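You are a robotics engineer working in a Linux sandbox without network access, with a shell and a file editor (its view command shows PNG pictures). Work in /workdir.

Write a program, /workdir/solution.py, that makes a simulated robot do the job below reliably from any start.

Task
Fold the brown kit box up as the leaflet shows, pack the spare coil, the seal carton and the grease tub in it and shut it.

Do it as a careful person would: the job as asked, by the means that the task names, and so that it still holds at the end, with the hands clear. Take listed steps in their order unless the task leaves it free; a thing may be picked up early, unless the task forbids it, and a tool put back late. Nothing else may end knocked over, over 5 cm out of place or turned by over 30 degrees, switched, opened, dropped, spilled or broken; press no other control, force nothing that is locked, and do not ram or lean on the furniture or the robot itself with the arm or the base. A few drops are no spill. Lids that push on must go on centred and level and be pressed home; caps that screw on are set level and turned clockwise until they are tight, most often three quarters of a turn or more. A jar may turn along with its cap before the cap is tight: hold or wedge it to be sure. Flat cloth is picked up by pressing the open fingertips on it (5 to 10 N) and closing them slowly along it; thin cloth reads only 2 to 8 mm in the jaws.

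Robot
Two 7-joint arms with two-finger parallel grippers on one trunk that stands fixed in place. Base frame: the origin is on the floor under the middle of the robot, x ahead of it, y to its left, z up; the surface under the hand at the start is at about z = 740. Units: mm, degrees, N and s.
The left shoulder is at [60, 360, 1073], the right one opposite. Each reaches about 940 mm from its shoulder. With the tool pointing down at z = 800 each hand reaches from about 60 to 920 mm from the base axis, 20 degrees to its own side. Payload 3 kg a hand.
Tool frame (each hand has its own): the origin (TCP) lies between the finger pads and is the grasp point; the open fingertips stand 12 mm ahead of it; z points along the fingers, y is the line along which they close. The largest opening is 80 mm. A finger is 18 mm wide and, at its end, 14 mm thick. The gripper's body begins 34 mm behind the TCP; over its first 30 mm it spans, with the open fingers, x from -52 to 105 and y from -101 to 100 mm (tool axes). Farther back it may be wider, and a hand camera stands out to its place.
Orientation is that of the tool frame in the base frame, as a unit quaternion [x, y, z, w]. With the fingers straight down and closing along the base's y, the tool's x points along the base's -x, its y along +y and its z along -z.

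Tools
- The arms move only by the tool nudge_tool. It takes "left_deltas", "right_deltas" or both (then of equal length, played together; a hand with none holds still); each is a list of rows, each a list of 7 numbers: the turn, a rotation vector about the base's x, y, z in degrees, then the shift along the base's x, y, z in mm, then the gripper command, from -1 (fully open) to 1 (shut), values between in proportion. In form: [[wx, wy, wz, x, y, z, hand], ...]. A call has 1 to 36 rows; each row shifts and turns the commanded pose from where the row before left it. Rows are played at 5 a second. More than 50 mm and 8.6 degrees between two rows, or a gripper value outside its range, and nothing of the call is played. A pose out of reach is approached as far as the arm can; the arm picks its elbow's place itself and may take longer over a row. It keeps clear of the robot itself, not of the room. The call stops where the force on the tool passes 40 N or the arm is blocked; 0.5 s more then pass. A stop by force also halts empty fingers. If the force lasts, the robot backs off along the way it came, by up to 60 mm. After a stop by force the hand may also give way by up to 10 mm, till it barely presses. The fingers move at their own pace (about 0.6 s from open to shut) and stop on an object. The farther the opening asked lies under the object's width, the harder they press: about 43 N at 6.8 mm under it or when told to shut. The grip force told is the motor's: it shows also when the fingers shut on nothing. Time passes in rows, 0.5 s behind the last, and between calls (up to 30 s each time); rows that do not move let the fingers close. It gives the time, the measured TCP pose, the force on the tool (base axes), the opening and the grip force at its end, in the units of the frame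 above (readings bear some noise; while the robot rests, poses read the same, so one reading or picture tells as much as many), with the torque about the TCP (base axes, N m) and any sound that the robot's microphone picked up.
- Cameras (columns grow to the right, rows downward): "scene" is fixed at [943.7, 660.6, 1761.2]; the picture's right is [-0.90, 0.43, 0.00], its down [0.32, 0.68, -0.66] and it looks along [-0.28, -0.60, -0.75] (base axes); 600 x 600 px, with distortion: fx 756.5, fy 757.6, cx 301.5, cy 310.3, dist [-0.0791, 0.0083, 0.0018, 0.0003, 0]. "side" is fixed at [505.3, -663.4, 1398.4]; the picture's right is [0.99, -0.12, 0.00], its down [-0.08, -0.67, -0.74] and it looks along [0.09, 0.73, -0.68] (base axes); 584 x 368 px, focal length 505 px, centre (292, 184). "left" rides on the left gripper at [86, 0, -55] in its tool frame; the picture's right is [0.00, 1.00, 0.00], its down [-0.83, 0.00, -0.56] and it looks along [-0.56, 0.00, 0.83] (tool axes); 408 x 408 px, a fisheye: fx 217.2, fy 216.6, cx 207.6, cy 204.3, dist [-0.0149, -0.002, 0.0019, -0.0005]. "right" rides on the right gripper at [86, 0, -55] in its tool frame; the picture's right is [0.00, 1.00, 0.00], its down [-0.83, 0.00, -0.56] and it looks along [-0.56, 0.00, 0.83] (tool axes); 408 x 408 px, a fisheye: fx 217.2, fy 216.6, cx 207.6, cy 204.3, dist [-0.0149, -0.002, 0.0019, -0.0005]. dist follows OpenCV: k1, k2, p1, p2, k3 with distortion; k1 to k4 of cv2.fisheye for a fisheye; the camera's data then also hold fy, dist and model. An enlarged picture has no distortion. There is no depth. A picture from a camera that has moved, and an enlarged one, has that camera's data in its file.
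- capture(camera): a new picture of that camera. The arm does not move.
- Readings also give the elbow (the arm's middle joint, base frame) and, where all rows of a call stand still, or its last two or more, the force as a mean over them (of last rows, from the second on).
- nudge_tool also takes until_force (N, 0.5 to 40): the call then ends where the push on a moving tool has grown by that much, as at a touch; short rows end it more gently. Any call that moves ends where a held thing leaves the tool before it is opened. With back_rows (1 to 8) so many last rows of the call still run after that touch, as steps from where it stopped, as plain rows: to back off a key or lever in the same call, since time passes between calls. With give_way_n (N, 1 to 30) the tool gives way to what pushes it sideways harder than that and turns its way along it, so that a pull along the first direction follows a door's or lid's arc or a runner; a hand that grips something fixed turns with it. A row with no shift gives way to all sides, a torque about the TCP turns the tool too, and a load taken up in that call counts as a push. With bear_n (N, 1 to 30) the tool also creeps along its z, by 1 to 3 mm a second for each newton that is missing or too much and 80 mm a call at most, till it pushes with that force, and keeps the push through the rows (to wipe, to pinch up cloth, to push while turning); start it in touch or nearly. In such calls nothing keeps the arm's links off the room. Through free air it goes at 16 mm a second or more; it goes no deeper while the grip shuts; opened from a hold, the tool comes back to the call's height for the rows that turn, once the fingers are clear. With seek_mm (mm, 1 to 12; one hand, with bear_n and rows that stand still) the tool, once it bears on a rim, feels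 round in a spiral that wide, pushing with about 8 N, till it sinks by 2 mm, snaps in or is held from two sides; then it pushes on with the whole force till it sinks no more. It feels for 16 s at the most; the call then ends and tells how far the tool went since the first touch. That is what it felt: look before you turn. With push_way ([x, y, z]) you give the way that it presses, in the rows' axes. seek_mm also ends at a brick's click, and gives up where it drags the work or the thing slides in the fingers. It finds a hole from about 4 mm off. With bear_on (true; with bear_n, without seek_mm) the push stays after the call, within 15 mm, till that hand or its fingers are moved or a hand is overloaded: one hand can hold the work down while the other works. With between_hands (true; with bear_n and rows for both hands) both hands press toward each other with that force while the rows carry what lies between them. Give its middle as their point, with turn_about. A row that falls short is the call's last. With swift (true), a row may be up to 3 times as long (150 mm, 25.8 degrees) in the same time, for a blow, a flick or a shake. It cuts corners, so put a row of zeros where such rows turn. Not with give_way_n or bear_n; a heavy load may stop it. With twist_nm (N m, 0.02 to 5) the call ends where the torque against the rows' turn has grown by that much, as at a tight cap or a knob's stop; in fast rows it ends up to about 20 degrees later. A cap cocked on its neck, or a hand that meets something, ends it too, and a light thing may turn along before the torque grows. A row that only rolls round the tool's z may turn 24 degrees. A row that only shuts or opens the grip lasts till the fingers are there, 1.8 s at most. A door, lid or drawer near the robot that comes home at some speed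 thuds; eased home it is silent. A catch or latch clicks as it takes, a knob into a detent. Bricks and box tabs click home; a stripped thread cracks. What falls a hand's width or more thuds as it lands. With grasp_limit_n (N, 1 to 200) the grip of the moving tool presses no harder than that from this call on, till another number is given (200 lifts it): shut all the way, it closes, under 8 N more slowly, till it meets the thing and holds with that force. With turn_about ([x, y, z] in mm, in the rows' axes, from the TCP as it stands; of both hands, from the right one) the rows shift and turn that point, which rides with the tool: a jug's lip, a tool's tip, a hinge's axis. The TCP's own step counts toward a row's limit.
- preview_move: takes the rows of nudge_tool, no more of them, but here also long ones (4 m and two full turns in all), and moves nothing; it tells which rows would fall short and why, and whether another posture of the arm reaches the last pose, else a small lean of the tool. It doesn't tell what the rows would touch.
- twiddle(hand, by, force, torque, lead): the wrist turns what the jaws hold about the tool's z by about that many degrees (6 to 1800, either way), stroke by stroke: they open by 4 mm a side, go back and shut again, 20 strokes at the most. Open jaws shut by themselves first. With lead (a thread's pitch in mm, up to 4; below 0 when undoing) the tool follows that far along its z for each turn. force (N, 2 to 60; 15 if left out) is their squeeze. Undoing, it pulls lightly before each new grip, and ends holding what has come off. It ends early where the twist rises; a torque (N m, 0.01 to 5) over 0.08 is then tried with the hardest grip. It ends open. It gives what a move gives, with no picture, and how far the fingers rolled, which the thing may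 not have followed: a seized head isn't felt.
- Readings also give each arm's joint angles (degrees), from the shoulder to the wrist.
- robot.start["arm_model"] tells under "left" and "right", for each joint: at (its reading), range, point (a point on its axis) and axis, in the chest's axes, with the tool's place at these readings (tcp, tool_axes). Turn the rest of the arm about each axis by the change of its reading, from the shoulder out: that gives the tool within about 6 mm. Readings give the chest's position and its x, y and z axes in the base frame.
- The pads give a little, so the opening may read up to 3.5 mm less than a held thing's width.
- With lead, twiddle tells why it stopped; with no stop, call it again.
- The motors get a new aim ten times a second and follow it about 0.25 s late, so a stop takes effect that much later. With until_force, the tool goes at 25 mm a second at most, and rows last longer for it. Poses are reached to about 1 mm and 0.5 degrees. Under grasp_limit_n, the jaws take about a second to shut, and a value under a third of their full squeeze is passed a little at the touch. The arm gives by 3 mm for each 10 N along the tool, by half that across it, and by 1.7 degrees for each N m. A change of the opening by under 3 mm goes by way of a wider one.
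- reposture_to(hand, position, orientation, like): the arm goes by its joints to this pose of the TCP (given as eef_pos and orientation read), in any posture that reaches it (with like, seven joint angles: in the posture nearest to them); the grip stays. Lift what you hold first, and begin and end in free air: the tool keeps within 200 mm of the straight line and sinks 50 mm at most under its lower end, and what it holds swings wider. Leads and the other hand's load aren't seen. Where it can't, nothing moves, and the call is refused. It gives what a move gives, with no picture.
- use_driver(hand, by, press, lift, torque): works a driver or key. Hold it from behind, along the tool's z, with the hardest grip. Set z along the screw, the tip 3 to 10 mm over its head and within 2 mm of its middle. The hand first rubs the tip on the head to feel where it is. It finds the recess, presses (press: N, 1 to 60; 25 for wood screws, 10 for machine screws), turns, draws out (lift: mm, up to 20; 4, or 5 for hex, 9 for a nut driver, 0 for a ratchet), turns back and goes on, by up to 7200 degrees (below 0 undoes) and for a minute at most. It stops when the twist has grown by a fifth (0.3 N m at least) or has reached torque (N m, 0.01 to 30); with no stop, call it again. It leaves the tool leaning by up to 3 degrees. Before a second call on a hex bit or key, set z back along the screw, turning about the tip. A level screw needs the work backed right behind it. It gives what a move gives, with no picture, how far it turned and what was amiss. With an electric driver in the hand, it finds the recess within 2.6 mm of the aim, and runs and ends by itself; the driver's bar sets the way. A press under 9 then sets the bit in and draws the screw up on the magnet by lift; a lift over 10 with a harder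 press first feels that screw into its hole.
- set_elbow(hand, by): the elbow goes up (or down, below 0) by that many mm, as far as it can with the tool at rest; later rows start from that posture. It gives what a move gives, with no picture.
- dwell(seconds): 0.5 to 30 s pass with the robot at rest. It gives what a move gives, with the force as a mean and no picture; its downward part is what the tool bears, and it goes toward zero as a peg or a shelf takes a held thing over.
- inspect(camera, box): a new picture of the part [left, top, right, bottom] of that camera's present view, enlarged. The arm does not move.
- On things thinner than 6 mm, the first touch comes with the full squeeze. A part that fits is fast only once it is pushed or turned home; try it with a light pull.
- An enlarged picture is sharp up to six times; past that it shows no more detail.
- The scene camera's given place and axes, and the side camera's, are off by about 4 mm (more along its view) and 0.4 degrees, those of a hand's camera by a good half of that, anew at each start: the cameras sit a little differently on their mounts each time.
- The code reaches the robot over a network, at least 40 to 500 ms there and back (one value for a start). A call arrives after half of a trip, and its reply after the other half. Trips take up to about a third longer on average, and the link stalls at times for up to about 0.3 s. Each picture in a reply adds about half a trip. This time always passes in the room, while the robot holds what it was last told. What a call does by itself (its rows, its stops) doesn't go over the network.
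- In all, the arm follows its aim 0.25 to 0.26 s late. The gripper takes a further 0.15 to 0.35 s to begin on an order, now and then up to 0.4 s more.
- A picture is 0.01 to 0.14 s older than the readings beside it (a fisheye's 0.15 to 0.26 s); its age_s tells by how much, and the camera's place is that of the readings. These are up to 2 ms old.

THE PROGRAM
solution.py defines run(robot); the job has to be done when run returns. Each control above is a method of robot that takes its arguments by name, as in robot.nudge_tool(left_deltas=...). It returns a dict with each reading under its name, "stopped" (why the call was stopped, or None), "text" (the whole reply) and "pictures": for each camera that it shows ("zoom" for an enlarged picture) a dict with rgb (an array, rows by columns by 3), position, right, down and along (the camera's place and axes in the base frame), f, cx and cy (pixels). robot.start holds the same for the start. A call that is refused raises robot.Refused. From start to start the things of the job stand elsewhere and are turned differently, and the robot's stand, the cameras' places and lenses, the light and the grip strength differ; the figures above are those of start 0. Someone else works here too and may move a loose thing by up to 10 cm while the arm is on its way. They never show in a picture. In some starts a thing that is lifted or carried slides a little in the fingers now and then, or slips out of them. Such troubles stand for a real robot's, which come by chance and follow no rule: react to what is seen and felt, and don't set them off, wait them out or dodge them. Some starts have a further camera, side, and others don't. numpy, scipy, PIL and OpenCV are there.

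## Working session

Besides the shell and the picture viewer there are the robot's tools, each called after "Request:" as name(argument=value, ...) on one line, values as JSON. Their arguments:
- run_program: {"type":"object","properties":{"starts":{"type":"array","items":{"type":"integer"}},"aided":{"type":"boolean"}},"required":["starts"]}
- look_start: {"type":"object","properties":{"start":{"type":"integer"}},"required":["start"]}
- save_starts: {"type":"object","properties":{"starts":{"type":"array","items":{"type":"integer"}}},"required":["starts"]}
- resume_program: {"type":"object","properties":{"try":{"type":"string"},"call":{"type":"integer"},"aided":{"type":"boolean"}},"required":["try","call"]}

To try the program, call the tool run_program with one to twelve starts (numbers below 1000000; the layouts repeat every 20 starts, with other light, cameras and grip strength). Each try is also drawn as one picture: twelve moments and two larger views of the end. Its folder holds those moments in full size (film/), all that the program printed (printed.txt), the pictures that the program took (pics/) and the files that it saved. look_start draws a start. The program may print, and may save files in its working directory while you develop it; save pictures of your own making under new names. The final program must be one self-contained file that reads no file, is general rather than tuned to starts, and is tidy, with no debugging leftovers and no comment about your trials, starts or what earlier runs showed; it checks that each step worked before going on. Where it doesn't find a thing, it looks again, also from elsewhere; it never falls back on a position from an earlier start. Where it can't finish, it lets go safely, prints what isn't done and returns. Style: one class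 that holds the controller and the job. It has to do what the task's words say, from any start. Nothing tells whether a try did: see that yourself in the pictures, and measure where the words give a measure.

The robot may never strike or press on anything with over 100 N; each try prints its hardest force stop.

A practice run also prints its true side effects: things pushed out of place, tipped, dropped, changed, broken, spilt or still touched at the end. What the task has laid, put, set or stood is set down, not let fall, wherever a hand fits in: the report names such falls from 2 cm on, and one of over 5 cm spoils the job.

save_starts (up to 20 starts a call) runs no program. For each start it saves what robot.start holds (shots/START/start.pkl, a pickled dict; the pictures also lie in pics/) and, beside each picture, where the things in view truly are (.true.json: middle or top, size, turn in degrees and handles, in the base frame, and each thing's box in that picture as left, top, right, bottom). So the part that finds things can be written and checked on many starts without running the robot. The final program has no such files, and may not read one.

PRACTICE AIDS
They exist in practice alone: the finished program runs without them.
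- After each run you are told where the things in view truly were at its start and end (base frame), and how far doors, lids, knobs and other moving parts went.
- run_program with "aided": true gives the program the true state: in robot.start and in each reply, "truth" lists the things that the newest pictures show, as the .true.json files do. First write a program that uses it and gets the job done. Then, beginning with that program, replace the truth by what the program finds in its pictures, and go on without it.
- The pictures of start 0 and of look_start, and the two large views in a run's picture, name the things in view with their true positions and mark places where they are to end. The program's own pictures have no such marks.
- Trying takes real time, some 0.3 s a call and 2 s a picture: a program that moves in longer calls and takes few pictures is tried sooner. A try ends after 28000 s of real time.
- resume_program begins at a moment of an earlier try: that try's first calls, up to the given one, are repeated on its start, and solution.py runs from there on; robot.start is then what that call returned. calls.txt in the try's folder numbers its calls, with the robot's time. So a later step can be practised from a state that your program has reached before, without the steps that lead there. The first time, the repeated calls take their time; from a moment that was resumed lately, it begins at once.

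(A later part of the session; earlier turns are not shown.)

```bash
cd /workdir; cat src/c_vision.py; cat dev/e7.py; cat dev/e.py; cat dev/trace.py
```

```text
    # ---------------------------------------------------------------- seeing

    def picture(self, hand):
        return self.prepared(hand, self.robot.capture(camera=hand)['pictures'][hand])

    def prepared(self, hand, picture):
        """Adds maps of how the colour differs from the table's; they are NaN where the open hand is in the way."""
        red, green, blue = np.log(picture['rgb'] + np.float32(4)).transpose(2, 0, 1)
        down, across = np.indices(red.shape)
        down, across = (down - picture['cy']) / picture['f'], abs(across - picture['cx']) / picture['f']
        hidden = (down > .6) | (down > .235) & (across > .31) | (np.hypot(down, across) > 1.03)
        cut = cv2.morphologyEx(green, cv2.MORPH_BLACKHAT, np.ones((5, 5), np.uint8))
        view = dict(picture, hand=hand, warmth=red - blue, tint=green - (red + blue) / 2, light=green, cut=cut)
        for layer in ('warmth', 'tint', 'cut'):
            view[layer] = np.where(hidden, np.float32('nan'), view[layer])
        if hand not in self.table_colour:
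            self.table_colour[hand] = self.commonest_colour(view)
        for layer, table in self.table_colour[hand].items():
            view[layer] -= table
        view['card'] = np.clip((view['warmth'] + SHADE_WARMTH * view['light'].clip(-1.5, 0)) / CARD_WARMTH, 0, 1)
        view['brown'] = np.exp(red) * (1 - np.exp(-view['warmth']))
        return view

    def commonest_colour(self, view):
        """The table's colour, known as the cooler of two common ones that differ as table and card do."""
        seen = {layer: self.seen_on(view, layer, GRID[85:175, 85:195], 0) for layer in ('warmth', 'tint', 'light')}
        levels = np.arange(-.4, .8, .005)
        table, card = (np.array([(abs(seen['warmth'] - at - more) < .025).sum() for at in levels])
                       for more in (0, CARD_WARMTH))
        on_table = abs(seen['warmth'] - levels[(table * card).argmax()]) < .05
        return {layer: np.median(values[on_table]) for layer, values in seen.items()}

    def seen_on(self, view, layer, spots, height):
        """What a picture shows at these spots of a level plane."""
        points = np.dstack([spots, np.full(spots.shape[:2], TABLE_Z + height)])
        return sample(view[layer], project(view, points, self.mount[view['hand']]))

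    def shape(self):
        return np.r_[self.origin[:2], self.yaw, [self.fold[panel] for panel in PANELS]]

    def find_edges(self, view, shape, mount, reach):
        """Pairs the rim points on the box's outline with the nearest edges between card and no card."""
        spot, along, out, face = project(view, folded(shape), mount).transpose(1, 0, 2)
        normal = (along - spot)[:, ::-1] * (1, -1)
        normal *= (np.sign(np.sum(normal * (out - spot), axis=1)) / np.linalg.norm(normal, axis=1))[:, None]
        steps = np.arange(-reach - 1.5, reach + 2, .5)
        thickness = abs(np.sum(normal * (face - spot), axis=1))
        across = spot[:, None] + (thickness[:, None] + steps)[..., None] * normal[:, None]
        covered = sample(silhouette(view['card'].shape, spot).astype(np.float32), across)
        card, brown = sample(view['card'], across), sample(view['brown'], across)
        rim = np.flatnonzero((covered[:, (steps > 1) & (steps < 5)] == 0).all(axis=1) & np.isfinite(card).all(axis=1))
        drop = (card[rim, :-6] - card[rim, 6:]).clip(0)
        best = (drop - .3 * (steps[3:-3] / reach) ** 2).argmax(axis=1)
        window = abs(np.arange(drop.shape[1]) - best[:, None]) < 6
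        near = (brown[rim, 1:-5] - brown[rim, 5:-1]).clip(0) ** 2 * window + 1e-9
        miss = near @ steps[3:-3] / near.sum(axis=1)
        found = drop[np.arange(len(rim)), best] > .35
        return rim, normal[rim], miss, found

    def refine(self, views, shape, spread, mount_spread=np.zeros(6)):
        """Fits the shape and the cameras' mounts to the edges, each within about its spread.
        Tells also what share of the outline was found where the fit has it."""
        first = np.r_[shape, self.mount['left'], self.mount['right']]
        state, spread = first.copy(), np.r_[spread, mount_spread, mount_spread]
        free = np.flatnonzero(spread)

        def mounts(state):
            return dict(zip(HANDS, state[-12:].reshape(2, 6)))

        def offsets(state):
            points = folded(state[:-12])[:, 0]
            return np.concatenate([np.sum(project(view, points[rim], mounts(state)[view['hand']]) * normal, axis=1)
                                   for view, (rim, normal, _, _) in zip(views, edges)])

        for reach in (12, 9, 6, 4, 3, 3):
            edges = [self.find_edges(view, state[:-12], mounts(state)[view['hand']], reach) for view in views]
            miss, found = (np.concatenate([edge[k] for edge in edges]) for k in (2, 3))
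            now = offsets(state)
            slopes = np.array([(offsets(state + .1 * unit) - now) / .1 for unit in np.eye(len(state))[free]]).T
            change = np.zeros(len(free))
            for _ in range(4):
                weights = found / (1 + ((miss - slopes @ change) / (reach / 3)) ** 2) ** 2
                change = np.linalg.solve(slopes.T * weights @ slopes + np.diag(spread[free] ** -2.),
                                         slopes.T * weights @ miss + (first - state)[free] / spread[free] ** 2)
            state[free] += change
        return np.sum(found & (abs(miss) < 1.5)) / max(len(miss), 100), state[:-12], mounts(state)

    def likeness(self, views, shape, ear):
        """How well a shape covers the card, and how well an ear's edges lie on cut edges."""
        total, points = 0, folded(shape)[:, 0]
        for view in views:
            pixels = project(view, points, self.mount[view['hand']])
            total += np.nansum(view['card'][silhouette(view['card'].shape, pixels) > 0] - .5)
            if ear:
                free = pixels[PARTS[ear]][abs(RIMS[ear][:, 0, 0]) > 67]
                total += 12 * np.nansum(np.sqrt(sample(view['cut'], free[None]).clip(0, .5)))
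        return total

    def vary(self, views, shape, k, values, ear=None):
        """The shape with the best of these values for its k-th number."""
        shapes, expected = np.tile(shape, (len(values), 1)), self.shape()[k]
        shapes[:, k] = values
        return max(shapes, key=lambda other: self.likeness(views, other, ear) - .2 * abs(other[k] - expected))

    def swing(self, views, shape, panels):
        """Tries each of these panels at all its angles."""
        for k, panel in enumerate(PANELS, 3):
            if panel in panels and 'ear' in panel:
                shape = self.vary(views, shape, k, range(-60, 94, 3), panel)
            elif panel in panels:
                shape = self.vary(views, shape, k, range(0, 100, 3))
        return shape

    def search(self, views):
        """The place and yaw, anywhere on the table, at which the flat blank covers the most card."""
        card = np.nansum([self.seen_on(view, 'card', GRID, 0) - .5 for view in views], axis=0)
        flat, best = np.zeros(len(PANELS)), []
        for yaw in range(0, 360, 3):
            blank = silhouette((141, 141), folded(np.r_[0, 0, yaw, flat])[:, 0, 1::-1] / 4 + 70)
            cover = cv2.filter2D(card, -1, np.float32(blank), borderType=cv2.BORDER_CONSTANT)
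            best.append((cover.max(), *GRID.reshape(-1, 2)[cover.argmax()], yaw))
        return np.r_[max(best)[1:], flat]

    def fits(self, views):
        """Fits of the box: first as it should be, then as it may be after a shove or a mishap."""
        def spread(panels):
            return np.r_[30, 30, 10, [8 if panel in panels else 3 if self.fold[panel] > 5 else .5 for panel in PANELS]]

        if self.is_flat() and not self.unsure:
            yield self.refine(views, self.search(views), spread(()))
            return
        shape = self.refine(views, self.shape(), spread(self.unsure))[1]
        shape = self.swing(views, np.r_[shape[:3], self.shape()[3:]], self.unsure)
        yield self.refine(views, shape, spread(self.unsure))
        for panels in (self.unsure, self.unsure | set(HINGED if self.is_locked() else ())):
            for shape in (shape, self.shape()):
                for _ in range(3):
                    for k, stride in enumerate((5, 5, 2)):
                        shape = self.vary(views, shape, k, shape[k] + stride * np.arange(-20, 21))
                    shape = self.swing(views, shape, panels)
                yield self.refine(views, shape, spread(panels))

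    def fit_box(self, views):
        """Finds the box and its folds in these pictures; tells whether that worked."""
        best, best_shape = 0, None
        for share, shape, _ in self.fits(views):
            if share > best + .03:
                best, best_shape = share, shape
            if best > .9:
                break
        if best < .6:
            return False
        self.set_frame(best_shape[:2], best_shape[2])
        self.fold, self.unsure = dict(zip(PANELS, best_shape[3:])), set()
        return True

    def find_limits(self, views):
        """The job's part of the table, which reaches from its near and right edges to the yellow line."""
        def rise(profile):
            return np.convolve(np.pad(profile, 4, 'edge'), np.repeat((1, -1), 4), 'same')[4:-4]

        xs, ys = GRID[:, 0, 0], GRID[0, :, 1]
        warmth, tint = np.array([[self.seen_on(view, layer, GRID, 0) for view in views]
                                 for layer in ('warmth', 'tint')])
        yellow = is_yellow(warmth, tint).any(axis=0) & (ys > 0)
        line = np.convolve(yellow.sum(axis=0), np.ones(3), 'same').argmax()
        along = xs[cv2.erode(np.uint8(yellow[:, line]), np.ones(5)).ravel() > 0]
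        if len(along) < 40:
            return False
        table = np.nan_to_num(warmth.clip(-.08, 0) + 2 * tint.clip(-.03, 0), nan=-.14)
        ahead = np.median(table.max(axis=0)[:, abs(ys - ys[line] + 280) < 280], axis=1)
        near = xs[np.argmax(rise(ahead) * (abs(xs - along[0] + 25) < 30))] - 2
        across = np.percentile(table[1::2].max(axis=0)[abs(xs - near - 170) < 150], 70, axis=0)
        right = ys[np.argmax(rise(across) * (ys < ys[line] - 400))] - 2
        self.limits = {'near': near, 'right': right, 'left': ys[line] - 6}
        return True

    def find_thing(self, view, thing, turned_over=False):
        """The middle of a thing in a picture and the direction of its length, or None."""
        near, right, left = (self.limits[edge] for edge in ('near', 'right', 'left'))
        height, has_colour = UPTURNED_TUB if turned_over else COLOURS[thing]
        if thing in self.fallen:
            height = .7 * self.fallen[thing]
        spots = np.mgrid[near - 30:near + 520:1.5, right - 30:left + 40:1.5].transpose(1, 2, 0)
        warmth, tint = (self.seen_on(view, layer, spots, height) for layer in ('warmth', 'tint'))
        _, camera_y, camera_z = view['position'] - TABLE_Z * Z
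        on_line = abs(camera_y + (spots[..., 1] - camera_y) / (1 - height / camera_z) - left - 6) < 9
        mask = np.uint8(has_colour(warmth, tint) & ~(on_line & (thing == COIL)))
        for operation, size in ((cv2.MORPH_OPEN, 3), (cv2.MORPH_CLOSE, 17), (cv2.MORPH_OPEN, 9)):
            mask = cv2.morphologyEx(mask, operation, disc(size))
        count, labels = cv2.connectedComponents(mask)
        unseen, found = cv2.dilate(np.uint8(np.isnan(warmth)), disc(5)), []
        for blob in (labels == label for label in range(1, count)):
            middle, sides, yaw = cv2.minAreaRect(np.float32(spots[blob]))
            if (min(sides) < SIZE[thing][1] / 2 or max(sides) > SIZE[thing][0] + 35 or unseen[blob].any()
                    or middle[0] < near or not right < middle[1] < left + 15):
                continue
            ways = np.array([level(yaw + 90 * k)[:2] for k in range(4)])
            if thing == COIL and thing not in self.fallen:      # its grey plug stands out on one side
                plug = spots[(warmth < -.06) & (np.linalg.norm(spots - middle, axis=2) < 31)]
                long = np.argmax(ways @ np.sum(plug - middle, axis=0))
            else:
                long = np.argmax(np.std(spots[blob] @ ways.T, axis=0))
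            distance = np.linalg.norm(middle - self.things[thing]) if thing in self.things else -blob.sum()
            found.append((distance, *middle, yaw + 90 * long))
        if not found or turned_over and min(found)[0] > 150:
            return None
        return np.array(min(found)[1:3]), min(found)[3]

    def find_things(self, views):
        """Notes where the things are, each as the nearest camera sees it, unless the lid hides them."""
        if self.lid_angle() > 110:
            return
        for thing in SIZE:
            seen = [(np.linalg.norm(found[0] - view['position'][:2]), *found[0])
                    for view in views if (found := self.find_thing(view, thing))]
            if seen:
                self.things[thing] = np.array(min(seen)[1:])

    def expect(self, panel, angle=None):
        """Notes where a panel should have come to rest, for the next look to check."""
        self.fold[panel] = self.fold[panel] if angle is None else angle
        self.unsure.add(panel)

    def views_from(self, goals, height):
        self.travel(goals, height, still=2)
        return [self.picture(hand) for hand in goals]

    def survey(self):
        """Looks over the whole table, from one place after another, till all of the job is found."""
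        views = []
        for x, y in ((480, 200), (620, 180), (400, 270)):
            views += self.views_from({hand: self.local(pose((x, y * SIDE[hand], TABLE_Z + 290),
                                                            posture(90 * SIDE[hand]), 80)) for hand in HANDS}, 290)
            if (self.limits or self.find_limits(views)) and self.fit_box(views):
                self.find_things(views)
                if len(self.things) == len(SIZE):
                    return
        raise RuntimeError('the box, or a thing that goes into it, is not to be found')

    def look(self, *hands):
        """Finds the box and its folds again; with one hand's camera while the other hand holds it down."""
        before = self.origin
        x, y, _ = self.origin + 40 * self.axes[:, 0]
        views = self.views_from({hand: self.local(pose((min(x, 620), y + 170 * SIDE[hand], TABLE_Z + 200),
                                                       posture(90 * SIDE[hand], 10, 90 * SIDE[hand]), 80))
                                 for hand in hands or HANDS}, 170)
        found = self.fit_box(views)
        if hands:
            if not found or np.linalg.norm(self.origin - before) > 12:
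                raise InterruptedError('the box is not where it was')
        elif found:
            self.find_things(views)
        else:
            self.survey()

    def calibrate(self):
        """Learns from the flat blank how the hands' cameras sit on their mounts."""
        views = []
        for u, camera in ((-10, 180), (130, 20)):
            views += self.views_from({hand: pose((u, 170 * SIDE[hand], 200), posture(camera * SIDE[hand]), 80)
                                      for hand in HANDS}, 170)
        share, _, mounts = self.refine(views, self.shape(), np.r_[30, 30, 10, np.zeros(len(PANELS))],
                                       np.repeat((2.5, .3), 3))
        if share > .6:
            self.mount = mounts

    def sight(self, hand, thing, goal):
        """A thing's middle and yaw as the hand sees them from this pose, or None."""
        view, = self.views_from({hand: goal}, goal[0][2])
        found = self.find_thing(view, thing) or thing == TUB and self.find_thing(view, thing, True)
        if found:
            self.things[thing] = found[0]
        return found

    def locate(self, hand, thing):
        """Looks down on a thing, from elsewhere if it does not show, till it is seen from close by."""
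        back = 86 if thing in self.fallen else 20       # from right above, the sides of a tall thing do not show
        for camera, height in ((180, 130), (90 * SIDE[hand], 200), (180, 140), (135 * SIDE[hand], 250), (180, 130)):
            spot = self.things[thing]
            found = self.sight(hand, thing, self.local(pose(np.r_[spot, TABLE_Z + height] - back * level(camera),
                                                            posture(camera), 80)))
            if found and np.linalg.norm(found[0] - spot) < 35:
                return found
        del self.things[thing]
        self.survey()
        raise InterruptedError('the ' + thing + ' is not where it was')

class T7(Trace):
    most_fails = 60
    drops = Counter(); rng = np.random.default_rng(START)
    def tr(s, thing):
        t = s.T.get(thing); return t and ((s.axes.T @ (np.array(t['centre']) - s.origin)).round().tolist(), round(t['yaw']), round(t['tilt']))
    def carry(s, hand, thing, route, height=0):
        if len(route) == 3 and not height and s.drops[thing] < 1 + (thing == list(SIZE)[START % 3]):
            s.drops[thing] += 1
            super().carry(hand, thing, route[:2])
            p, R, _ = route[2]; p = p.copy(); p[1] = np.sign(route[1][0][1]) * s.rng.uniform(68, 94)
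            super().carry(hand, thing, [(p, R, 0)])
            s.grip(hand, 80); s.carrier = None; print('DROP', thing, p.round())
            raise InterruptedError('injected')
        super().carry(hand, thing, route, height)
    def attempt(s, action):
        name = next(s.to_do())[0]; super().attempt(action)
        for thing in SIZE:
            if thing in name: print('   NOW', thing, s.tr(thing), s.in_box(thing).round(), s.upsets[thing])
def run(robot): launch(T7, robot)
def run(robot): launch(Trace, robot)


# ======================= dev harness
import os, re, sys, pickle, traceback, contextlib
np.set_printoptions(precision=1, suppress=True, linewidth=200)
START = int(os.getcwd().split('start')[-1]) if 'start' in os.getcwd() else 0
TN = {'lid flap': 'flap', 'left lid wing': 'left wing', 'right lid wing': 'right wing'}
def short(k): return 'fl' if k == 'floor' else ''.join(w[0] for w in k.split())
class Trace(KitBoxJob):
    verbose = False; most_fails = 9
    def __init__(s, robot):
        s.T = {}; s.shown = {}; s.n = 0; s.fails = 0; s.seen = Counter()
        super().__init__(robot); s.eat(robot.start)
    def eat(s, r):
        for t in r.get('truth', []) or []:
            k = t['name'].replace('brown kit box', '').strip(); s.T[TN.get(k, k)] = t
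    def true_pose(s):
        b = s.T['']; yaw = s.yaw + wrap(b['yaw'] + 90 - s.yaw, 180)
        return np.array(b['centre']) + level(yaw) * 69 * (cos(b['tilt']) - 1), yaw, b['tilt']
    def true_folds(s):
        f = {k: t['now'] for k, t in s.T.items() if 'now' in t and k in PANELS}
        if '' in s.T:
            f['floor'] = s.T['']['tilt']
            if 'back wall' in f: f['back wall'] -= f['floor']
        return f
    def off(s):
        if '' not in s.T: return ''
        c, yaw, tilt = s.true_pose(); d = s.axes.T @ (c - s.origin); return f'd{d[0]:.0f},{d[1]:.0f},{wrap(yaw - s.yaw):.0f}'
    def say(s, tag, force=False):
        ch = {k: v for k, v in s.true_folds().items() if abs(v - s.shown.get(k, 0)) > 2.5}
        if not (ch or force): return
        s.shown.update(ch)
        F = ' '.join(h[0].upper() + ','.join(f'{x:.0f}' for x in s.force(h)) for h in HANDS if np.linalg.norm(s.force(h)) > 2.4)
        print(f"{s.reading['time_s']:.0f}", tag, '|', *[f'{short(k)}={v:.0f}' for k, v in sorted(ch.items())], '|', s.off(), F, *[l for l in s.reading['text'].splitlines() if 'heard' in l], flush=True)
    def caller(s):
        f = sys._getframe(2)
        while f.f_code.co_name in ('go', 'grip', 'travel', 'move', 'rise', 'creep', 'pinch', 'park', 'wait', 'views_from', 'margin'): f = f.f_back
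        return f'{f.f_code.co_name}:{f.f_lineno}'
    def swivel(s, h):
        m = s.robot.start['arm_model'][h]; R = np.eye(3); t = np.zeros(3); P = []; A = []
        for at, p, x, a in zip(m['at'], m['point'], m['axis'], s.reading[h + '_joint angles']):
            p = R @ p + t; x = R @ x; P.append(p); A.append(x); D = turn(x, a - at); R = D @ R; t = D @ (t - p) + p
        w = P[4] + A[4] * (A[4] @ (P[5] - P[4])); sh = P[0] + A[0] * (A[0] @ (P[1] - P[0])); d = (w - sh) / np.linalg.norm(w - sh)
        side = np.cross(Z, d); side /= np.linalg.norm(side); e = P[3] - sh
        return SIDE[h] * np.degrees(np.arctan2(e @ side, e @ np.cross(d, side)))
    def arms(s): return 'sw' + ','.join(f'{s.swivel(h):.0f}' for h in HANDS)
    def margin(s, goals):
        if len(goals) > 1 or max(s.where(h)[2] for h in HANDS) > 140: return
        h, = goals; d = s.measured(OTHER[h])[0] - s.measured(h)[0]; d[2] = 0
        if np.linalg.norm(d) > 330: return
        if np.linalg.norm(s.where(h) - s.probed) < 12: return
        s.probed = s.where(h); d *= 4 / np.linalg.norm(d); out = []
        for w in (d, (0, -4 * SIDE[h], 0), (0, 0, 4)):
            t = s.robot.preview_move(**{h + '_deltas': [[0, 0, 0, *map(float, w), 0]] * 6})['text']
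            m = re.search(r'row (\d+): [a-z ]*other arm', t); out.append(4 * int(m[1]) if m else 99)
        if min(out) < 99: print(f"{s.reading['time_s']:.0f} ~g", s.caller(), h, out, s.where(h).round(), s.arms(), flush=True)
    probed = 0
    def move(s, goals, **kw):
        try: ok = super().move(goals, **kw)
        except InterruptedError as e:
            s.eat(s.reading); s.say('!m ' + s.caller() + ' ' + str(e)[:170].replace('the force on the tool passed its limit', 'F') + ' '.join(l[60:170] for l in s.reading['text'].splitlines() if 'out of reach' in l) + ' '.join(str(s.where(h).round()) for h in goals) + s.arms(), True); raise
        s.eat(s.reading); s.say(s.caller(), 'heard' in s.reading['text'] or s.verbose); s.margin(goals); return ok
    def attempt(s, action):
        name = next(s.to_do())[0]; s.seen[name] += 1
        if s.seen[name] > 1 and 'straight' not in name:
            s.fails += 1
            if s.fails > s.most_fails: raise RuntimeError('too many')
        s.say('## ' + name + (' AGAIN' if s.seen[name] > 1 else '') + f' @{s.origin[0]:.0f},{s.origin[1]:.0f},{s.yaw:.0f} ' + s.arms(), True)
        def act():
            try: action()
            except InterruptedError as e:
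                if not str(e).startswith(('stopped', 'out of')): s.say('!! ' + str(e)[:60] + f" w={s.width('left')},{s.width('right')}", True)
                raise
        super().attempt(act)
    def picture(s, hand):
        r = s.robot.capture(camera=hand); s.eat(r); return s.prepared(hand, r['pictures'][hand])
    def keep(s, kind, views, **more):
        s.n += 1; keys = ('position', 'right', 'down', 'along', 'f', 'cx', 'cy', 'fy', 'dist', 'rgb', 'hand')
        pickle.dump(dict(kind=kind, pics=[{k: v[k] for k in keys} for v in views], T=dict(s.T), true=s.true_folds(), pose=s.true_pose() if '' in s.T else None, origin=s.origin, yaw=s.yaw, fold=dict(s.fold), unsure=set(s.unsure), things=dict(s.things), mount=dict(s.mount), colour=dict(s.table_colour), limits=s.limits, **more), open(f'v{s.n:03d}_{kind}.pkl', 'wb'))
    def fit_box(s, views):
        s.keep('box', views); uns = set(s.unsure); ok = super().fit_box(views); t = s.true_folds()
        s.share = s.refine(views, s.shape(), np.r_[.01, np.zeros(len(PANELS) + 2)])[0]
        bad = [p for p in t if abs(t[p] - s.fold[p]) > 11 + 4 * (p == 'wall top') and (p in uns or len(views) > 1)]
        print(f"{s.reading['time_s']:.0f} {'?v' if bad or not ok else '  '} v{s.n} n{len(views)} {s.share:.2f}", s.off(), *[f"{short(p)}={s.fold[p]:.0f}" + (f'/{t[p]:.0f}' if p in t else '') for p in PANELS if p in uns or p in bad], flush=True)
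        return ok
    def find_thing(s, view, thing, over=False):
        r = super().find_thing(view, thing, over)
        if sys._getframe(1).f_code.co_name == 'sight':
            s.keep('thing', [view], thing=thing); t = s.T.get(thing)
            print(f"{s.reading['time_s']:.0f}    v{s.n}", thing, over, r and (r[0], round(r[1])), t and (t['centre'], t['yaw'], t['tilt']), flush=True)
        return r
    def roomiest_grip(s, thing, yaw):
        r = super().roomiest_grip(thing, yaw)
        if r[0] < 3: print('!! gap', thing, np.round(r))
        return r
    def touch_down(s, hand):
        r = super().touch_down(hand); print('!! touch' if r > 21 else 'touch', round(r, 1), round(s.width(hand), 1)); return r
    def reset_arm(s, hand):
        a = s.elbow_aside(hand), s.swivel(hand); super().reset_arm(hand); print('reset', hand, np.round(a), round(s.swivel(hand)))
    def calibrate(s): super().calibrate(); print('mounts', *s.mount.values(), s.limits)
    def zoom(s, name, pt=(0, 0, 40), r=150, cam='scene'):
        p = s.robot.start['pictures'][cam]
        d = s.origin + s.axes @ pt - p['position']; z = d @ p['along']; x = p['cx'] + p['f'] * (d @ p['right']) / z; y = p['cy'] + p['f'] * (d @ p['down']) / z; k = r * p['f'] / z
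        h, w = p['rgb'].shape[:2]; r = s.robot.inspect(camera=cam, box=[int(max(0, x - k)), int(max(0, y - k)), int(min(w, x + k)), int(min(h, y + k))])
        s.eat(r); cv2.imwrite(name + '.png', list(r['pictures'].values())[0]['rgb'][:, :, ::-1])
def launch(cls, robot):
    with open('log.txt', 'w') as f, contextlib.redirect_stdout(f):
        try:
            j = cls(robot); j.run(); j.shown = {}; j.say('END', True)
        except Exception: print(traceback.format_exc())
```

```bash
cd /workdir; ls runs | tail -8; ls runs/069_*; grep -v '^[0-9]*    v' runs/069_*/start512/log.txt | cut -c1-230 | head -90
```

```text
069_start510
069_start512
069_start513
069_start514
069_start515
069_start516
069_start517
069_start518
runs/069_start510:
calls.txt
film.png
log.txt
printed.txt
solution.py
v001_box.pkl
v002_thing.pkl
v003_thing.pkl
v004_box.pkl
v005_thing.pkl
v006_thing.pkl
v007_box.pkl
v008_box.pkl
v009_box.pkl
v010_box.pkl
v011_box.pkl
v012_box.pkl
v013_box.pkl
v014_box.pkl
v015_box.pkl
v016_box.pkl
v017_box.pkl
v018_box.pkl
v019_box.pkl
v020_box.pkl
v021_box.pkl
v022_box.pkl
v023_box.pkl
v024_box.pkl
v025_box.pkl
v026_box.pkl
v027_box.pkl
v028_box.pkl
v029_box.pkl
v030_box.pkl
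v031_box.pkl
v032_box.pkl
v033_box.pkl
v034_box.pkl
v035_thing.pkl
v036_thing.pkl
v037_box.pkl
v038_thing.pkl
v039_thing.pkl
v040_thing.pkl
v041_box.pkl
v042_thing.pkl
v043_thing.pkl
v044_box.pkl
v045_thing.pkl
v046_thing.pkl
v047_box.pkl
v048_thing.pkl
v049_thing.pkl
v050_box.pkl
v051_thing.pkl
v052_thing.pkl
v053_box.pkl
v054_thing.pkl
v055_thing.pkl
v056_box.pkl
v057_thing.pkl
v058_thing.pkl
v059_box.pkl
v060_thing.pkl
v061_thing.pkl
v062_box.pkl
v063_thing.pkl
v064_thing.pkl
v065_box.pkl
v066_thing.pkl
v067_box.pkl
v068_thing.pkl
v069_thing.pkl
v070_box.pkl
v071_thing.pkl
v072_thing.pkl
v073_thing.pkl
v074_thing.pkl
v075_box.pkl
v076_thing.pkl
v077_thing.pkl
v078_thing.pkl
v079_box.pkl
v080_thing.pkl
v081_thing.pkl
v082_box.pkl
v083_thing.pkl
v084_thing.pkl
v085_box.pkl
v086_thing.pkl
v087_thing.pkl
v088_thing.pkl
v089_thing.pkl
v090_box.pkl
v091_thing.pkl
v092_thing.pkl
v093_box.pkl
v094_thing.pkl
v095_box.pkl
v096_thing.pkl
v097_thing.pkl
v098_box.pkl
v099_thing.pkl
v100_thing.pkl
v101_box.pkl
v102_thing.pkl
v103_thing.pkl
v104_box.pkl
v105_thing.pkl
v106_thing.pkl
v107_thing.pkl
v108_thing.pkl
v109_thing.pkl
v110_thing.pkl
v111_box.pkl
v112_thing.pkl
v113_thing.pkl
v114_box.pkl
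v115_box.pkl

runs/069_start512:
calls.txt
film.png
log.txt
printed.txt
solution.py
v001_box.pkl
v002_box.pkl
v003_box.pkl
v004_box.pkl
v005_box.pkl
v006_box.pkl
v007_box.pkl
v008_box.pkl
v009_box.pkl
v010_box.pkl
v011_box.pkl
v012_box.pkl
v013_box.pkl
v014_box.pkl
v015_box.pkl
v016_box.pkl
v017_box.pkl
v018_box.pkl
v019_box.pkl
v020_box.pkl
v021_box.pkl
v022_box.pkl
v023_box.pkl
v024_box.pkl
v025_box.pkl

runs/069_start513:
calls.txt
film.png
log.txt
printed.txt
solution.py
v001_box.pkl
v002_thing.pkl
v003_thing.pkl
v004_box.pkl
v005_box.pkl
v006_box.pkl
v007_box.pkl
v008_box.pkl
v009_box.pkl
v010_box.pkl
v011_box.pkl
v012_box.pkl
v013_box.pkl
v014_box.pkl
v015_box.pkl
v016_box.pkl
v017_box.pkl
v018_box.pkl
v019_box.pkl
v020_box.pkl
v021_box.pkl
v022_box.pkl
v023_box.pkl
v024_box.pkl
v025_box.pkl
v026_box.pkl
v027_box.pkl
v028_box.pkl
v029_box.pkl
v030_box.pkl
v031_box.pkl
v032_thing.pkl
v033_box.pkl
v034_thing.pkl
v035_thing.pkl
v036_box.pkl
v037_thing.pkl
v038_thing.pkl
v039_thing.pkl
v040_box.pkl
v041_thing.pkl
v042_box.pkl
v043_thing.pkl
v044_thing.pkl
v045_box.pkl
v046_thing.pkl
v047_thing.pkl
v048_thing.pkl
v049_box.pkl
v050_thing.pkl
v051_thing.pkl
v052_box.pkl
v053_thing.pkl
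v054_thing.pkl
v055_box.pkl
v056_thing.pkl
v057_thing.pkl
v058_box.pkl
v059_thing.pkl
v060_thing.pkl
v061_box.pkl
v062_thing.pkl
v063_thing.pkl
v064_box.pkl
v065_thing.pkl
v066_box.pkl
v067_thing.pkl
v068_thing.pkl
v069_box.pkl
v070_thing.pkl
v071_thing.pkl
v072_box.pkl
v073_thing.pkl
v074_thing.pkl
v075_box.pkl
v076_thing.pkl
v077_thing.pkl
v078_box.pkl
v079_thing.pkl
v080_thing.pkl
v081_box.pkl
v082_thing.pkl
v083_thing.pkl
v084_box.pkl
v085_thing.pkl
v086_thing.pkl
v087_box.pkl
v088_thing.pkl
v089_thing.pkl
v090_box.pkl
v091_thing.pkl
v092_box.pkl
v093_thing.pkl
v094_thing.pkl
v095_box.pkl
v096_thing.pkl
v097_thing.pkl
v098_box.pkl
v099_thing.pkl
v100_thing.pkl
v101_thing.pkl
v102_thing.pkl
v103_thing.pkl
v104_thing.pkl
v105_thing.pkl
v106_thing.pkl
v107_thing.pkl
v108_thing.pkl
v109_thing.pkl
v110_thing.pkl
v111_thing.pkl
v112_thing.pkl
v113_box.pkl
v114_box.pkl
v115_box.pkl
v116_thing.pkl
v117_thing.pkl
v118_thing.pkl
v119_thing.pkl
v120_thing.pkl
v121_thing.pkl
v122_box.pkl
v123_thing.pkl
v124_thing.pkl
v125_box.pkl
v126_box.pkl

runs/069_start514:
calls.txt
film.png
log.txt
printed.txt
solution.py
v001_box.pkl
v002_thing.pkl
v003_thing.pkl
v004_box.pkl
v005_box.pkl
v006_box.pkl
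v007_box.pkl
v008_box.pkl
v009_box.pkl
v010_box.pkl
v011_box.pkl
v012_box.pkl
v013_box.pkl
v014_box.pkl
v015_box.pkl
v016_box.pkl
v017_box.pkl
v018_box.pkl
v019_box.pkl
v020_box.pkl
v021_box.pkl
v022_box.pkl
v023_box.pkl
v024_box.pkl
v025_box.pkl
v026_box.pkl
v027_box.pkl
v028_box.pkl
v029_box.pkl
v030_box.pkl
v031_thing.pkl
v032_thing.pkl
v033_box.pkl
v034_thing.pkl
v035_box.pkl
v036_thing.pkl
v037_thing.pkl
v038_box.pkl
v039_thing.pkl
v040_box.pkl
v041_thing.pkl
v042_box.pkl
v043_thing.pkl
v044_thing.pkl
v045_box.pkl
v046_thing.pkl
v047_thing.pkl
v048_box.pkl
v049_thing.pkl
v050_thing.pkl
v051_box.pkl
v052_thing.pkl
v053_box.pkl
v054_thing.pkl
v055_thing.pkl
v056_box.pkl
v057_thing.pkl
v058_thing.pkl
v059_thing.pkl
v060_thing.pkl
v061_thing.pkl
v062_box.pkl
v063_thing.pkl
v064_box.pkl
v065_thing.pkl
v066_thing.pkl
v067_box.pkl
v068_thing.pkl
v069_thing.pkl
v070_box.pkl
v071_thing.pkl
v072_thing.pkl
v073_thing.pkl
v074_thing.pkl
v075_thing.pkl
v076_thing.pkl
v077_box.pkl
v078_thing.pkl
v079_thing.pkl
v080_box.pkl
v081_box.pkl

runs/069_start515:
calls.txt
film.png
log.txt
printed.txt
solution.py
v001_box.pkl
v002_thing.pkl
v003_thing.pkl
v004_box.pkl
v005_thing.pkl
v006_thing.pkl
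v007_box.pkl
v008_box.pkl
v009_box.pkl
v010_box.pkl
v011_box.pkl
v012_box.pkl
v013_box.pkl
v014_box.pkl
v015_box.pkl
v016_box.pkl
v017_box.pkl
v018_box.pkl
v019_box.pkl
v020_box.pkl
v021_box.pkl
v022_box.pkl
v023_box.pkl
v024_box.pkl
v025_box.pkl
v026_box.pkl
v027_box.pkl
v028_box.pkl
v029_box.pkl
v030_box.pkl
v031_box.pkl
v032_box.pkl
v033_box.pkl
v034_thing.pkl
v035_thing.pkl
v036_box.pkl
v037_thing.pkl
v038_thing.pkl
v039_thing.pkl
v040_box.pkl
v041_thing.pkl
v042_box.pkl
v043_thing.pkl
v044_thing.pkl
v045_box.pkl
v046_thing.pkl
v047_box.pkl
v048_thing.pkl
v049_thing.pkl
v050_box.pkl
v051_thing.pkl
v052_thing.pkl
v053_box.pkl
v054_thing.pkl
v055_thing.pkl
v056_box.pkl
v057_thing.pkl
v058_thing.pkl
v059_box.pkl
v060_thing.pkl
v061_thing.pkl
v062_box.pkl
v063_thing.pkl
v064_thing.pkl
v065_box.pkl
v066_thing.pkl
v067_thing.pkl
v068_thing.pkl
v069_thing.pkl
v070_box.pkl
v071_thing.pkl
v072_thing.pkl
v073_box.pkl
v074_thing.pkl
v075_box.pkl
v076_thing.pkl
v077_thing.pkl
v078_box.pkl
v079_thing.pkl
v080_thing.pkl
v081_box.pkl
v082_thing.pkl
v083_thing.pkl
v084_thing.pkl
v085_thing.pkl
v086_thing.pkl
v087_thing.pkl
v088_thing.pkl
v089_thing.pkl
v090_thing.pkl
v091_thing.pkl
v092_box.pkl
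v093_thing.pkl
v094_thing.pkl
v095_thing.pkl
v096_thing.pkl
v097_box.pkl
v098_thing.pkl
v099_thing.pkl
v100_thing.pkl
v101_thing.pkl
v102_thing.pkl
v103_thing.pkl
v104_box.pkl
v105_thing.pkl
v106_thing.pkl
v107_thing.pkl
v108_thing.pkl
v109_thing.pkl
v110_thing.pkl
v111_box.pkl
v112_thing.pkl
v113_thing.pkl
v114_thing.pkl
v115_thing.pkl
v116_thing.pkl
v117_thing.pkl
v118_box.pkl
v119_thing.pkl
v120_thing.pkl
v121_thing.pkl
v122_thing.pkl
v123_thing.pkl
v124_thing.pkl
v125_box.pkl
v126_thing.pkl
v127_thing.pkl
v128_thing.pkl
v129_thing.pkl
v130_thing.pkl
v131_thing.pkl
v132_box.pkl
v133_thing.pkl
v134_thing.pkl
v135_thing.pkl
v136_thing.pkl
v137_thing.pkl
v138_thing.pkl
v139_box.pkl
v140_thing.pkl
v141_thing.pkl
v142_thing.pkl
v143_thing.pkl
v144_thing.pkl
v145_thing.pkl
v146_box.pkl

runs/069_start516:
calls.txt
film.png
log.txt
printed.txt
solution.py
v001_box.pkl
v002_thing.pkl
v003_thing.pkl
v004_box.pkl
v005_thing.pkl
v006_thing.pkl
v007_box.pkl
v008_box.pkl
v009_box.pkl
v010_box.pkl
v011_box.pkl
v012_box.pkl
v013_box.pkl
v014_box.pkl
v015_box.pkl
v016_box.pkl
v017_box.pkl
v018_box.pkl
v019_box.pkl
v020_box.pkl
v021_box.pkl
v022_box.pkl
v023_box.pkl
v024_box.pkl
v025_box.pkl
v026_box.pkl
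v027_box.pkl
v028_box.pkl
v029_box.pkl
v030_box.pkl
v031_box.pkl
v032_box.pkl
v033_box.pkl
v034_thing.pkl
v035_thing.pkl
v036_box.pkl
v037_thing.pkl
v038_thing.pkl
v039_thing.pkl
v040_box.pkl
v041_thing.pkl
v042_thing.pkl
v043_box.pkl
v044_thing.pkl
v045_thing.pkl
v046_box.pkl
v047_thing.pkl
v048_thing.pkl
v049_box.pkl
v050_thing.pkl
v051_thing.pkl
v052_box.pkl
v053_thing.pkl
v054_thing.pkl
v055_box.pkl
v056_thing.pkl
v057_thing.pkl
v058_box.pkl
v059_thing.pkl
v060_thing.pkl
v061_box.pkl
v062_thing.pkl
v063_thing.pkl
v064_box.pkl
v065_thing.pkl
v066_thing.pkl
v067_box.pkl
v068_thing.pkl
v069_thing.pkl
v070_box.pkl
v071_thing.pkl
v072_box.pkl
v073_thing.pkl
v074_thing.pkl
v075_box.pkl
v076_thing.pkl
v077_thing.pkl
v078_box.pkl
v079_thing.pkl
v080_thing.pkl
v081_box.pkl
v082_thing.pkl
v083_thing.pkl
v084_thing.pkl
v085_thing.pkl
v086_thing.pkl
v087_thing.pkl
v088_box.pkl
v089_thing.pkl
v090_thing.pkl
v091_thing.pkl
v092_thing.pkl
v093_thing.pkl
v094_thing.pkl
v095_box.pkl
v096_thing.pkl
v097_thing.pkl
v098_thing.pkl
v099_thing.pkl
v100_thing.pkl
v101_thing.pkl
v102_box.pkl
v103_thing.pkl
v104_thing.pkl
v105_thing.pkl
v106_thing.pkl
v107_box.pkl
v108_thing.pkl
v109_thing.pkl
v110_thing.pkl
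v111_box.pkl
v112_thing.pkl
v113_thing.pkl
v114_box.pkl
v115_thing.pkl
v116_box.pkl
v117_thing.pkl
v118_thing.pkl
v119_box.pkl
v120_thing.pkl
v121_thing.pkl
v122_box.pkl
v123_thing.pkl
v124_thing.pkl
v125_thing.pkl
v126_thing.pkl
v127_thing.pkl
v128_thing.pkl
v129_box.pkl
v130_thing.pkl
v131_thing.pkl
v132_thing.pkl
v133_thing.pkl
v134_box.pkl
v135_thing.pkl
v136_thing.pkl
v137_thing.pkl
v138_thing.pkl
v139_box.pkl
v140_thing.pkl
v141_thing.pkl
v142_thing.pkl
v143_thing.pkl
v144_box.pkl
v145_thing.pkl
v146_thing.pkl
v147_thing.pkl
v148_thing.pkl
v149_box.pkl
v150_thing.pkl
v151_thing.pkl
v152_thing.pkl
v153_thing.pkl
v154_box.pkl
v155_thing.pkl
v156_thing.pkl
v157_box.pkl
v158_thing.pkl
v159_thing.pkl
v160_thing.pkl
v161_thing.pkl
v162_box.pkl
v163_thing.pkl
v164_thing.pkl
v165_thing.pkl
v166_thing.pkl
v167_box.pkl
v168_thing.pkl
v169_thing.pkl
v170_thing.pkl
v171_thing.pkl
v172_box.pkl
v173_thing.pkl
v174_thing.pkl
v175_thing.pkl
v176_thing.pkl
v177_box.pkl
v178_thing.pkl
v179_thing.pkl
v180_thing.pkl
v181_thing.pkl
v182_box.pkl
v183_thing.pkl
v184_thing.pkl
v185_thing.pkl
v186_thing.pkl
v187_box.pkl
v188_thing.pkl
v189_thing.pkl
v190_thing.pkl
v191_thing.pkl
v192_box.pkl

runs/069_start517:
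calls.txt
film.png
log.txt
printed.txt
solution.py
v001_box.pkl
v002_thing.pkl
v003_thing.pkl
v004_box.pkl
v005_thing.pkl
v006_thing.pkl
v007_box.pkl
v008_box.pkl
v009_box.pkl
v010_box.pkl
v011_box.pkl
v012_box.pkl
v013_box.pkl
v014_box.pkl
v015_box.pkl
v016_box.pkl
v017_box.pkl
v018_box.pkl
v019_box.pkl
v020_box.pkl
v021_box.pkl
v022_box.pkl
v023_box.pkl
v024_box.pkl
v025_box.pkl
v026_box.pkl
v027_box.pkl
v028_box.pkl
v029_box.pkl
v030_box.pkl
v031_box.pkl
v032_box.pkl
v033_box.pkl
v034_thing.pkl
v035_thing.pkl
v036_box.pkl
v037_thing.pkl
v038_thing.pkl
v039_thing.pkl
v040_box.pkl
v041_thing.pkl
v042_thing.pkl
v043_box.pkl
v044_thing.pkl
v045_thing.pkl
v046_box.pkl
v047_thing.pkl
v048_box.pkl
v049_thing.pkl
v050_thing.pkl
v051_box.pkl
v052_thing.pkl
v053_thing.pkl
v054_box.pkl
v055_thing.pkl
v056_thing.pkl
v057_thing.pkl
v058_thing.pkl
v059_box.pkl
v060_thing.pkl
v061_box.pkl
v062_thing.pkl
v063_thing.pkl
v064_box.pkl
v065_thing.pkl
v066_thing.pkl
v067_thing.pkl
v068_thing.pkl
v069_thing.pkl
v070_thing.pkl
v071_box.pkl
v072_thing.pkl
v073_thing.pkl
v074_thing.pkl
v075_thing.pkl
v076_thing.pkl
v077_thing.pkl
v078_box.pkl
v079_thing.pkl
v080_thing.pkl
v081_box.pkl
v082_box.pkl

runs/069_start518:
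calls.txt
film.png
log.txt
printed.txt
solution.py
v001_box.pkl
v002_thing.pkl
v003_thing.pkl
v004_box.pkl
v005_thing.pkl
v006_thing.pkl
v007_box.pkl
v008_thing.pkl
v009_thing.pkl
v010_box.pkl
v011_box.pkl
v012_box.pkl
v013_box.pkl
v014_box.pkl
v015_box.pkl
v016_box.pkl
v017_box.pkl
v018_box.pkl
v019_box.pkl
v020_box.pkl
v021_box.pkl
v022_box.pkl
v023_box.pkl
v024_box.pkl
v025_box.pkl
v026_box.pkl
v027_box.pkl
v028_box.pkl
v029_box.pkl
v030_box.pkl
v031_box.pkl
v032_box.pkl
v033_box.pkl
v034_box.pkl
v035_box.pkl
v036_box.pkl
v037_box.pkl
v038_box.pkl
v039_box.pkl
v040_box.pkl
v041_box.pkl
v042_box.pkl
v043_box.pkl
v044_box.pkl
v045_thing.pkl
v046_thing.pkl
v047_box.pkl
v048_thing.pkl
v049_thing.pkl
v050_thing.pkl
v051_thing.pkl
v052_box.pkl
v053_thing.pkl
v054_thing.pkl
v055_box.pkl
v056_thing.pkl
v057_thing.pkl
v058_box.pkl
v059_thing.pkl
v060_thing.pkl
v061_box.pkl
v062_thing.pkl
v063_box.pkl
v064_thing.pkl
v065_thing.pkl
v066_box.pkl
v067_thing.pkl
v068_thing.pkl
v069_box.pkl
v070_thing.pkl
v071_thing.pkl
v072_box.pkl
v073_thing.pkl
v074_thing.pkl
v075_box.pkl
v076_thing.pkl
v077_thing.pkl
v078_box.pkl
v079_thing.pkl
v080_thing.pkl
v081_box.pkl
v082_thing.pkl
v083_thing.pkl
v084_box.pkl
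v085_thing.pkl
v086_thing.pkl
v087_box.pkl
v088_thing.pkl
v089_thing.pkl
v090_box.pkl
v091_thing.pkl
v092_thing.pkl
v093_box.pkl
v094_thing.pkl
v095_thing.pkl
v096_box.pkl
v097_thing.pkl
v098_box.pkl
v099_thing.pkl
v100_thing.pkl
v101_box.pkl
v102_thing.pkl
v103_thing.pkl
v104_box.pkl
v105_thing.pkl
v106_thing.pkl
v107_thing.pkl
v108_thing.pkl
v109_thing.pkl
v110_thing.pkl
v111_box.pkl
v112_thing.pkl
v113_thing.pkl
v114_box.pkl
v115_box.pklgrep: runs/069_*/start512/log.txt: No such file or directory
```

```bash
cd /workdir; cat runs/069_start512/log.txt | cut -c1-260 | head -75; sed -n 60,103p src/a_model.py
```

```text
4    v1 n2 0.97 d3,1,-0
4 ## lay the blank straight @475,79,6 sw-1,3 | | d3,1,-0 
36    v2 n2 0.91 d1,2,-0
36 ## check the cameras @438,-4,1 sw0,0 | | d1,2,-0 
mounts [ 1.1 -2.5  2.7 -0.2  0.   0.3] [-0.8  0.4 -1.6 -0.4 -0.3  0.1] {'near': np.float64(254.0), 'right': np.float64(-342.0), 'left': np.float64(302.0)}
55    v3 n2 1.00 d0,-0,0
55 ## fold the right side @439,-2,1 sw-1,-1 | | d0,-0,0 
113 lift_edge:793 | rs=5 | d2,1,0 L-4,4,21 R2,-10,-1
115 lift_edge:793 | rs=14 | d2,1,0 L-4,5,22 R2,-11,-1
118 lift_edge:793 | rs=21 | d2,1,0 L-3,5,22 R1,-11,0
120 lift_edge:793 | rs=30 | d2,1,0 L-3,6,23 R0,-10,1
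123 lift_edge:793 | rs=40 | d2,1,0 L-3,5,22 R0,-8,2
124 lift_edge:793 | rs=48 | d2,1,0 L-3,6,23 R0,-7,2
128 lift_edge:793 | rs=53 | d2,1,0 L-3,5,22 R-2,-7,3
129 lift_edge:796 | rs=25 | d2,1,0 L-3,6,22
135    v4 n1 0.84 d-0,-1,0 rs=26/25
149 overfold:811 | rs=89 | d-0,-1,0 L-1,4,21 R-0,-4,0
155 overfold:813 | rbe=-37 rfe=-37 rs=150 | d-0,-1,0 L-1,5,20 R-5,-11,14
165 overfold:815 | rbe=-34 rfe=-34 rs=92 | d1,-1,0 L-2,5,22
176    v5 n2 1.00 d-0,0,-0 rs=95/92 rfe=-36/-34 rbe=-36/-34
176 ## fold the left side @440,-0,1 sw-0,-2 | | d-0,0,-0 
228 lift_edge:793 | ls=7 | d2,-1,-0 L2,10,-1 R-5,-5,23
230 lift_edge:793 | ls=14 | d2,-2,-0 L0,10,-1 R-4,-5,23
232 lift_edge:793 | ls=23 | d2,-2,-0 L1,9,-2 R-4,-6,22
235 lift_edge:793 | ls=32 | d2,-2,-0 L2,10,2 R-4,-6,23
237 lift_edge:793 | ls=41 | d2,-2,-0 L2,7,1 R-5,-6,22
240 lift_edge:793 | ls=51 | d2,-2,-0 L1,7,2 R-3,-6,23
242 lift_edge:793 | ls=54 | d2,-2,-0 L1,6,1 R-3,-5,22
244 lift_edge:796 | ls=25 | d2,-2,-0 R-3,-6,22
249    v6 n1 0.81 d0,-0,-0 ls=25/25
264 overfold:811 | ls=87 | d0,1,-0 L-0,5,1 R-2,-3,22
268 !m overfold:813 stopped in row 11 (left hand): the arm was blocked (hand on something outside); the commanded pose is now the measured one[ 1. 67. 27.]sw0,9 | ls=132 | d0,-1,-0 L0,1,3
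270 !m release:424 stopped in row 6 (left hand): the arm was blocked (hand on something outside); the commanded pose is now the measured one[  1. -46.  16.]sw0,9 | ls=122 | d1,-8,1 L0,2,3
272 release:424 | ls=72 | d2,-36,3 
reset left [0. 0.] -1
reset right [2. 0.] 4
291    v7 n2 1.00 d-0,0,0 ls=76/72
291 ## fold the left side AGAIN @446,-38,4 sw0,2 | | d-0,0,0 
305    v8 n1 0.81 d-0,-0,0
319 overfold:811 | ls=89 | d-0,-0,0 R-3,0,21
324 overfold:813 | lbe=-69 lfe=-62 ls=158 | d1,-0,0 L-3,8,21 R-1,-0,19
324 ~g overfold:813 left [8, 8, 16] [ 1. 59. 14.] sw10,-1
334 overfold:815 | lbe=-39 lfe=-35 ls=94 | d1,-0,0 R-2,-1,20
344    v9 n2 1.00 d0,-0,0 ls=96/94 lfe=-36/-35 lbe=-41/-39
344 ## fold the left back ear @448,-39,4 sw-2,3 | | d0,-0,0 
359    v10 n1 0.87 d0,1,0
374 fold_ear:866 | bw=-6 lbe=64 | d-0,-0,-1 L3,2,0 R-3,-3,17
381 fold_ear:867 | bw=0 lbe=156 ls=86 | d-0,-0,-1 R-3,-2,20
389 fold_ear:870 | lbe=91 | d0,1,0 R-4,-2,19
402    v11 n2 1.00 d0,0,1 lbe=91/91
402 ## fold the left front ear @448,-39,3 sw-2,5 | | d0,0,1 
420    v12 n1 0.90 d-0,1,0
435 fold_ear:866 | lfe=67 ls=90 | d-0,1,0 R-5,0,19
441 fold_ear:867 | lfe=158 ls=86 | d2,-4,1 R0,-1,17
449 fold_ear:870 | lfe=91 ls=83 | d2,-4,1 R1,-1,17
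462    v13 n2 1.00 d-0,0,0 lfe=92/91
462 ## fold the right back ear @447,-44,5 sw-1,5 | | d-0,0,0 
478    v14 n1 0.86 d-0,-0,0
494 fold_ear:866 | bw=-5 rbe=64 | d-0,-0,0 L-3,4,20
500 !m fold_ear:867 out of reachow 17 (row 17: the arm would meet the other arm; short by 3.0 mm and 0.0 degrees)[ 62. -42.  34.]sw8,-32 | bw=-2 rbe=117 | d-0,-0,0 L-2,4,21
502 release:424 | rbe=62 rs=83 | d-0,-0,0 L-3,4,21
502 ~g release:424 right [20, 99, 99] [ 61. -43.  95.] sw8,-32
506 !m release:424 out of reachw 7 (row 7: the arm would meet the other arm; short by 27.0 mm and 0.0 degrees)[-114.   -1.   42.]sw8,-32 | | d-0,-0,0 
507 !m release:424 out of reachw 4 (row 4: the arm would meet the other arm; short by 4.0 mm and 0.0 degrees)[-115.   -1.   46.]sw8,-32 | | d-0,-0,0 
509 !m release:424 out of reachw 3 (row 3: the arm would meet the other arm; short by 4.0 mm and 0.0 degrees)[-115.   -1.   46.]sw8,-32 | | d-0,-0,0 
513 !m release:424 out of reachw 7 (row 7: the arm would meet the other arm; short by 15.0 mm and 0.0 degrees)[-116.   -1.  109.]sw6,-29 | | d-0,-0,0 
reset left [34.  6.] -2
reset right [143. -29.] 4
526    v15 n2 1.00 d0,1,0 rbe=62/62
526 ## fold the right back ear AGAIN @448,-45,5 sw-0,3 | | d0,1,0 
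542    v16 n1 0.86 d0,-0,1
557 fold_ear:866 | rbe=70 | d0,-1,1 L-3,6,20
563 !m fold_ear:867 out of reachow 14 (row 14: the arm would meet the other arm; short by 4.0 mm and 0.0 degrees)[ 63. -41.  36.]sw3,-23 | rbe=113 rs=86 | d0,-1,1 L-3,5,21
565 release:424 | rbe=63 rs=82 | d0,-1,1 L-4,6,20
565 ~g release:424 right [24, 99, 99] [ 62. -41.  97.] sw3,-21
def project(view, points, mount):
    """Pixels of points in a hand's fisheye picture; mount is the camera's shift and turn off its given place."""
    axes = np.array([view['right'], view['down'], view['along']]).T
    seen = ((points - view['position']) @ axes - mount[:3]) @ turn(mount[3:], 1)
    aside = np.hypot(seen[..., 0], seen[..., 1]) + 1e-9
    angle = np.arctan2(aside, seen[..., 2])
    scale = angle * np.polyval([*view['dist'][::-1], 1], angle ** 2) / aside
    return seen[..., :2] * scale[..., None] * (view['f'], view['fy']) + (view['cx'] - .5, view['cy'] - .5)


def sample(image, pixels):
    """The image's values at a two-dimensional array of pixels; NaN where there is no picture."""
    return cv2.remap(image, pixels.astype(np.float32), None, cv2.INTER_LINEAR, borderValue=np.nan)


def disc(size):
    return cv2.getStructuringElement(cv2.MORPH_ELLIPSE, (size, size))


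def is_yellow(warmth, tint):
    return (warmth > .55) & (tint > .27 * warmth)


def is_blue(warmth, tint):
    """Deep blue, or pale blue beside it, as where a lamp glares."""
    deep = np.uint8((warmth < -.5) & (tint < .12))
    return (warmth < -.3) & (cv2.dilate(cv2.erode(deep, disc(3)), disc(35)) > 0)


# How each thing looks: the mean height of its coloured faces, and a test of their warmth and tint.
COLOURS = {COIL: (19, is_yellow),
           CARTON: (19, is_blue),
           TUB: (27, lambda warmth, tint: (tint > .15) & (warmth < -.1))}
UPTURNED_TUB = 18, lambda warmth, tint: (warmth < -.06) & (warmth > -.45)


def silhouette(size, pixels):
    """The mask that the panels fill, given the pixels of their rim points."""
    mask = np.zeros(size, np.uint8)
    for part in PARTS.values():
        cv2.fillPoly(mask, [np.int32(16 * pixels[part])], 1, shift=4)
    return mask
```

```bash
cd /workdir; grep -h '~g' runs/06[3-9]_*/log.txt 2>/dev/null | awk '{print $3,$4}' | sed 's/:[0-9]*//' | sort | uniq -c; grep -H '~g fold_ear' runs/069_*/log.txt | cut -c1-150 | head -40
```

```text
      6 lift_edge right
      1 overfold left
      2 press_front right
      8 raise_front right
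      9 release left
     10 release right
```

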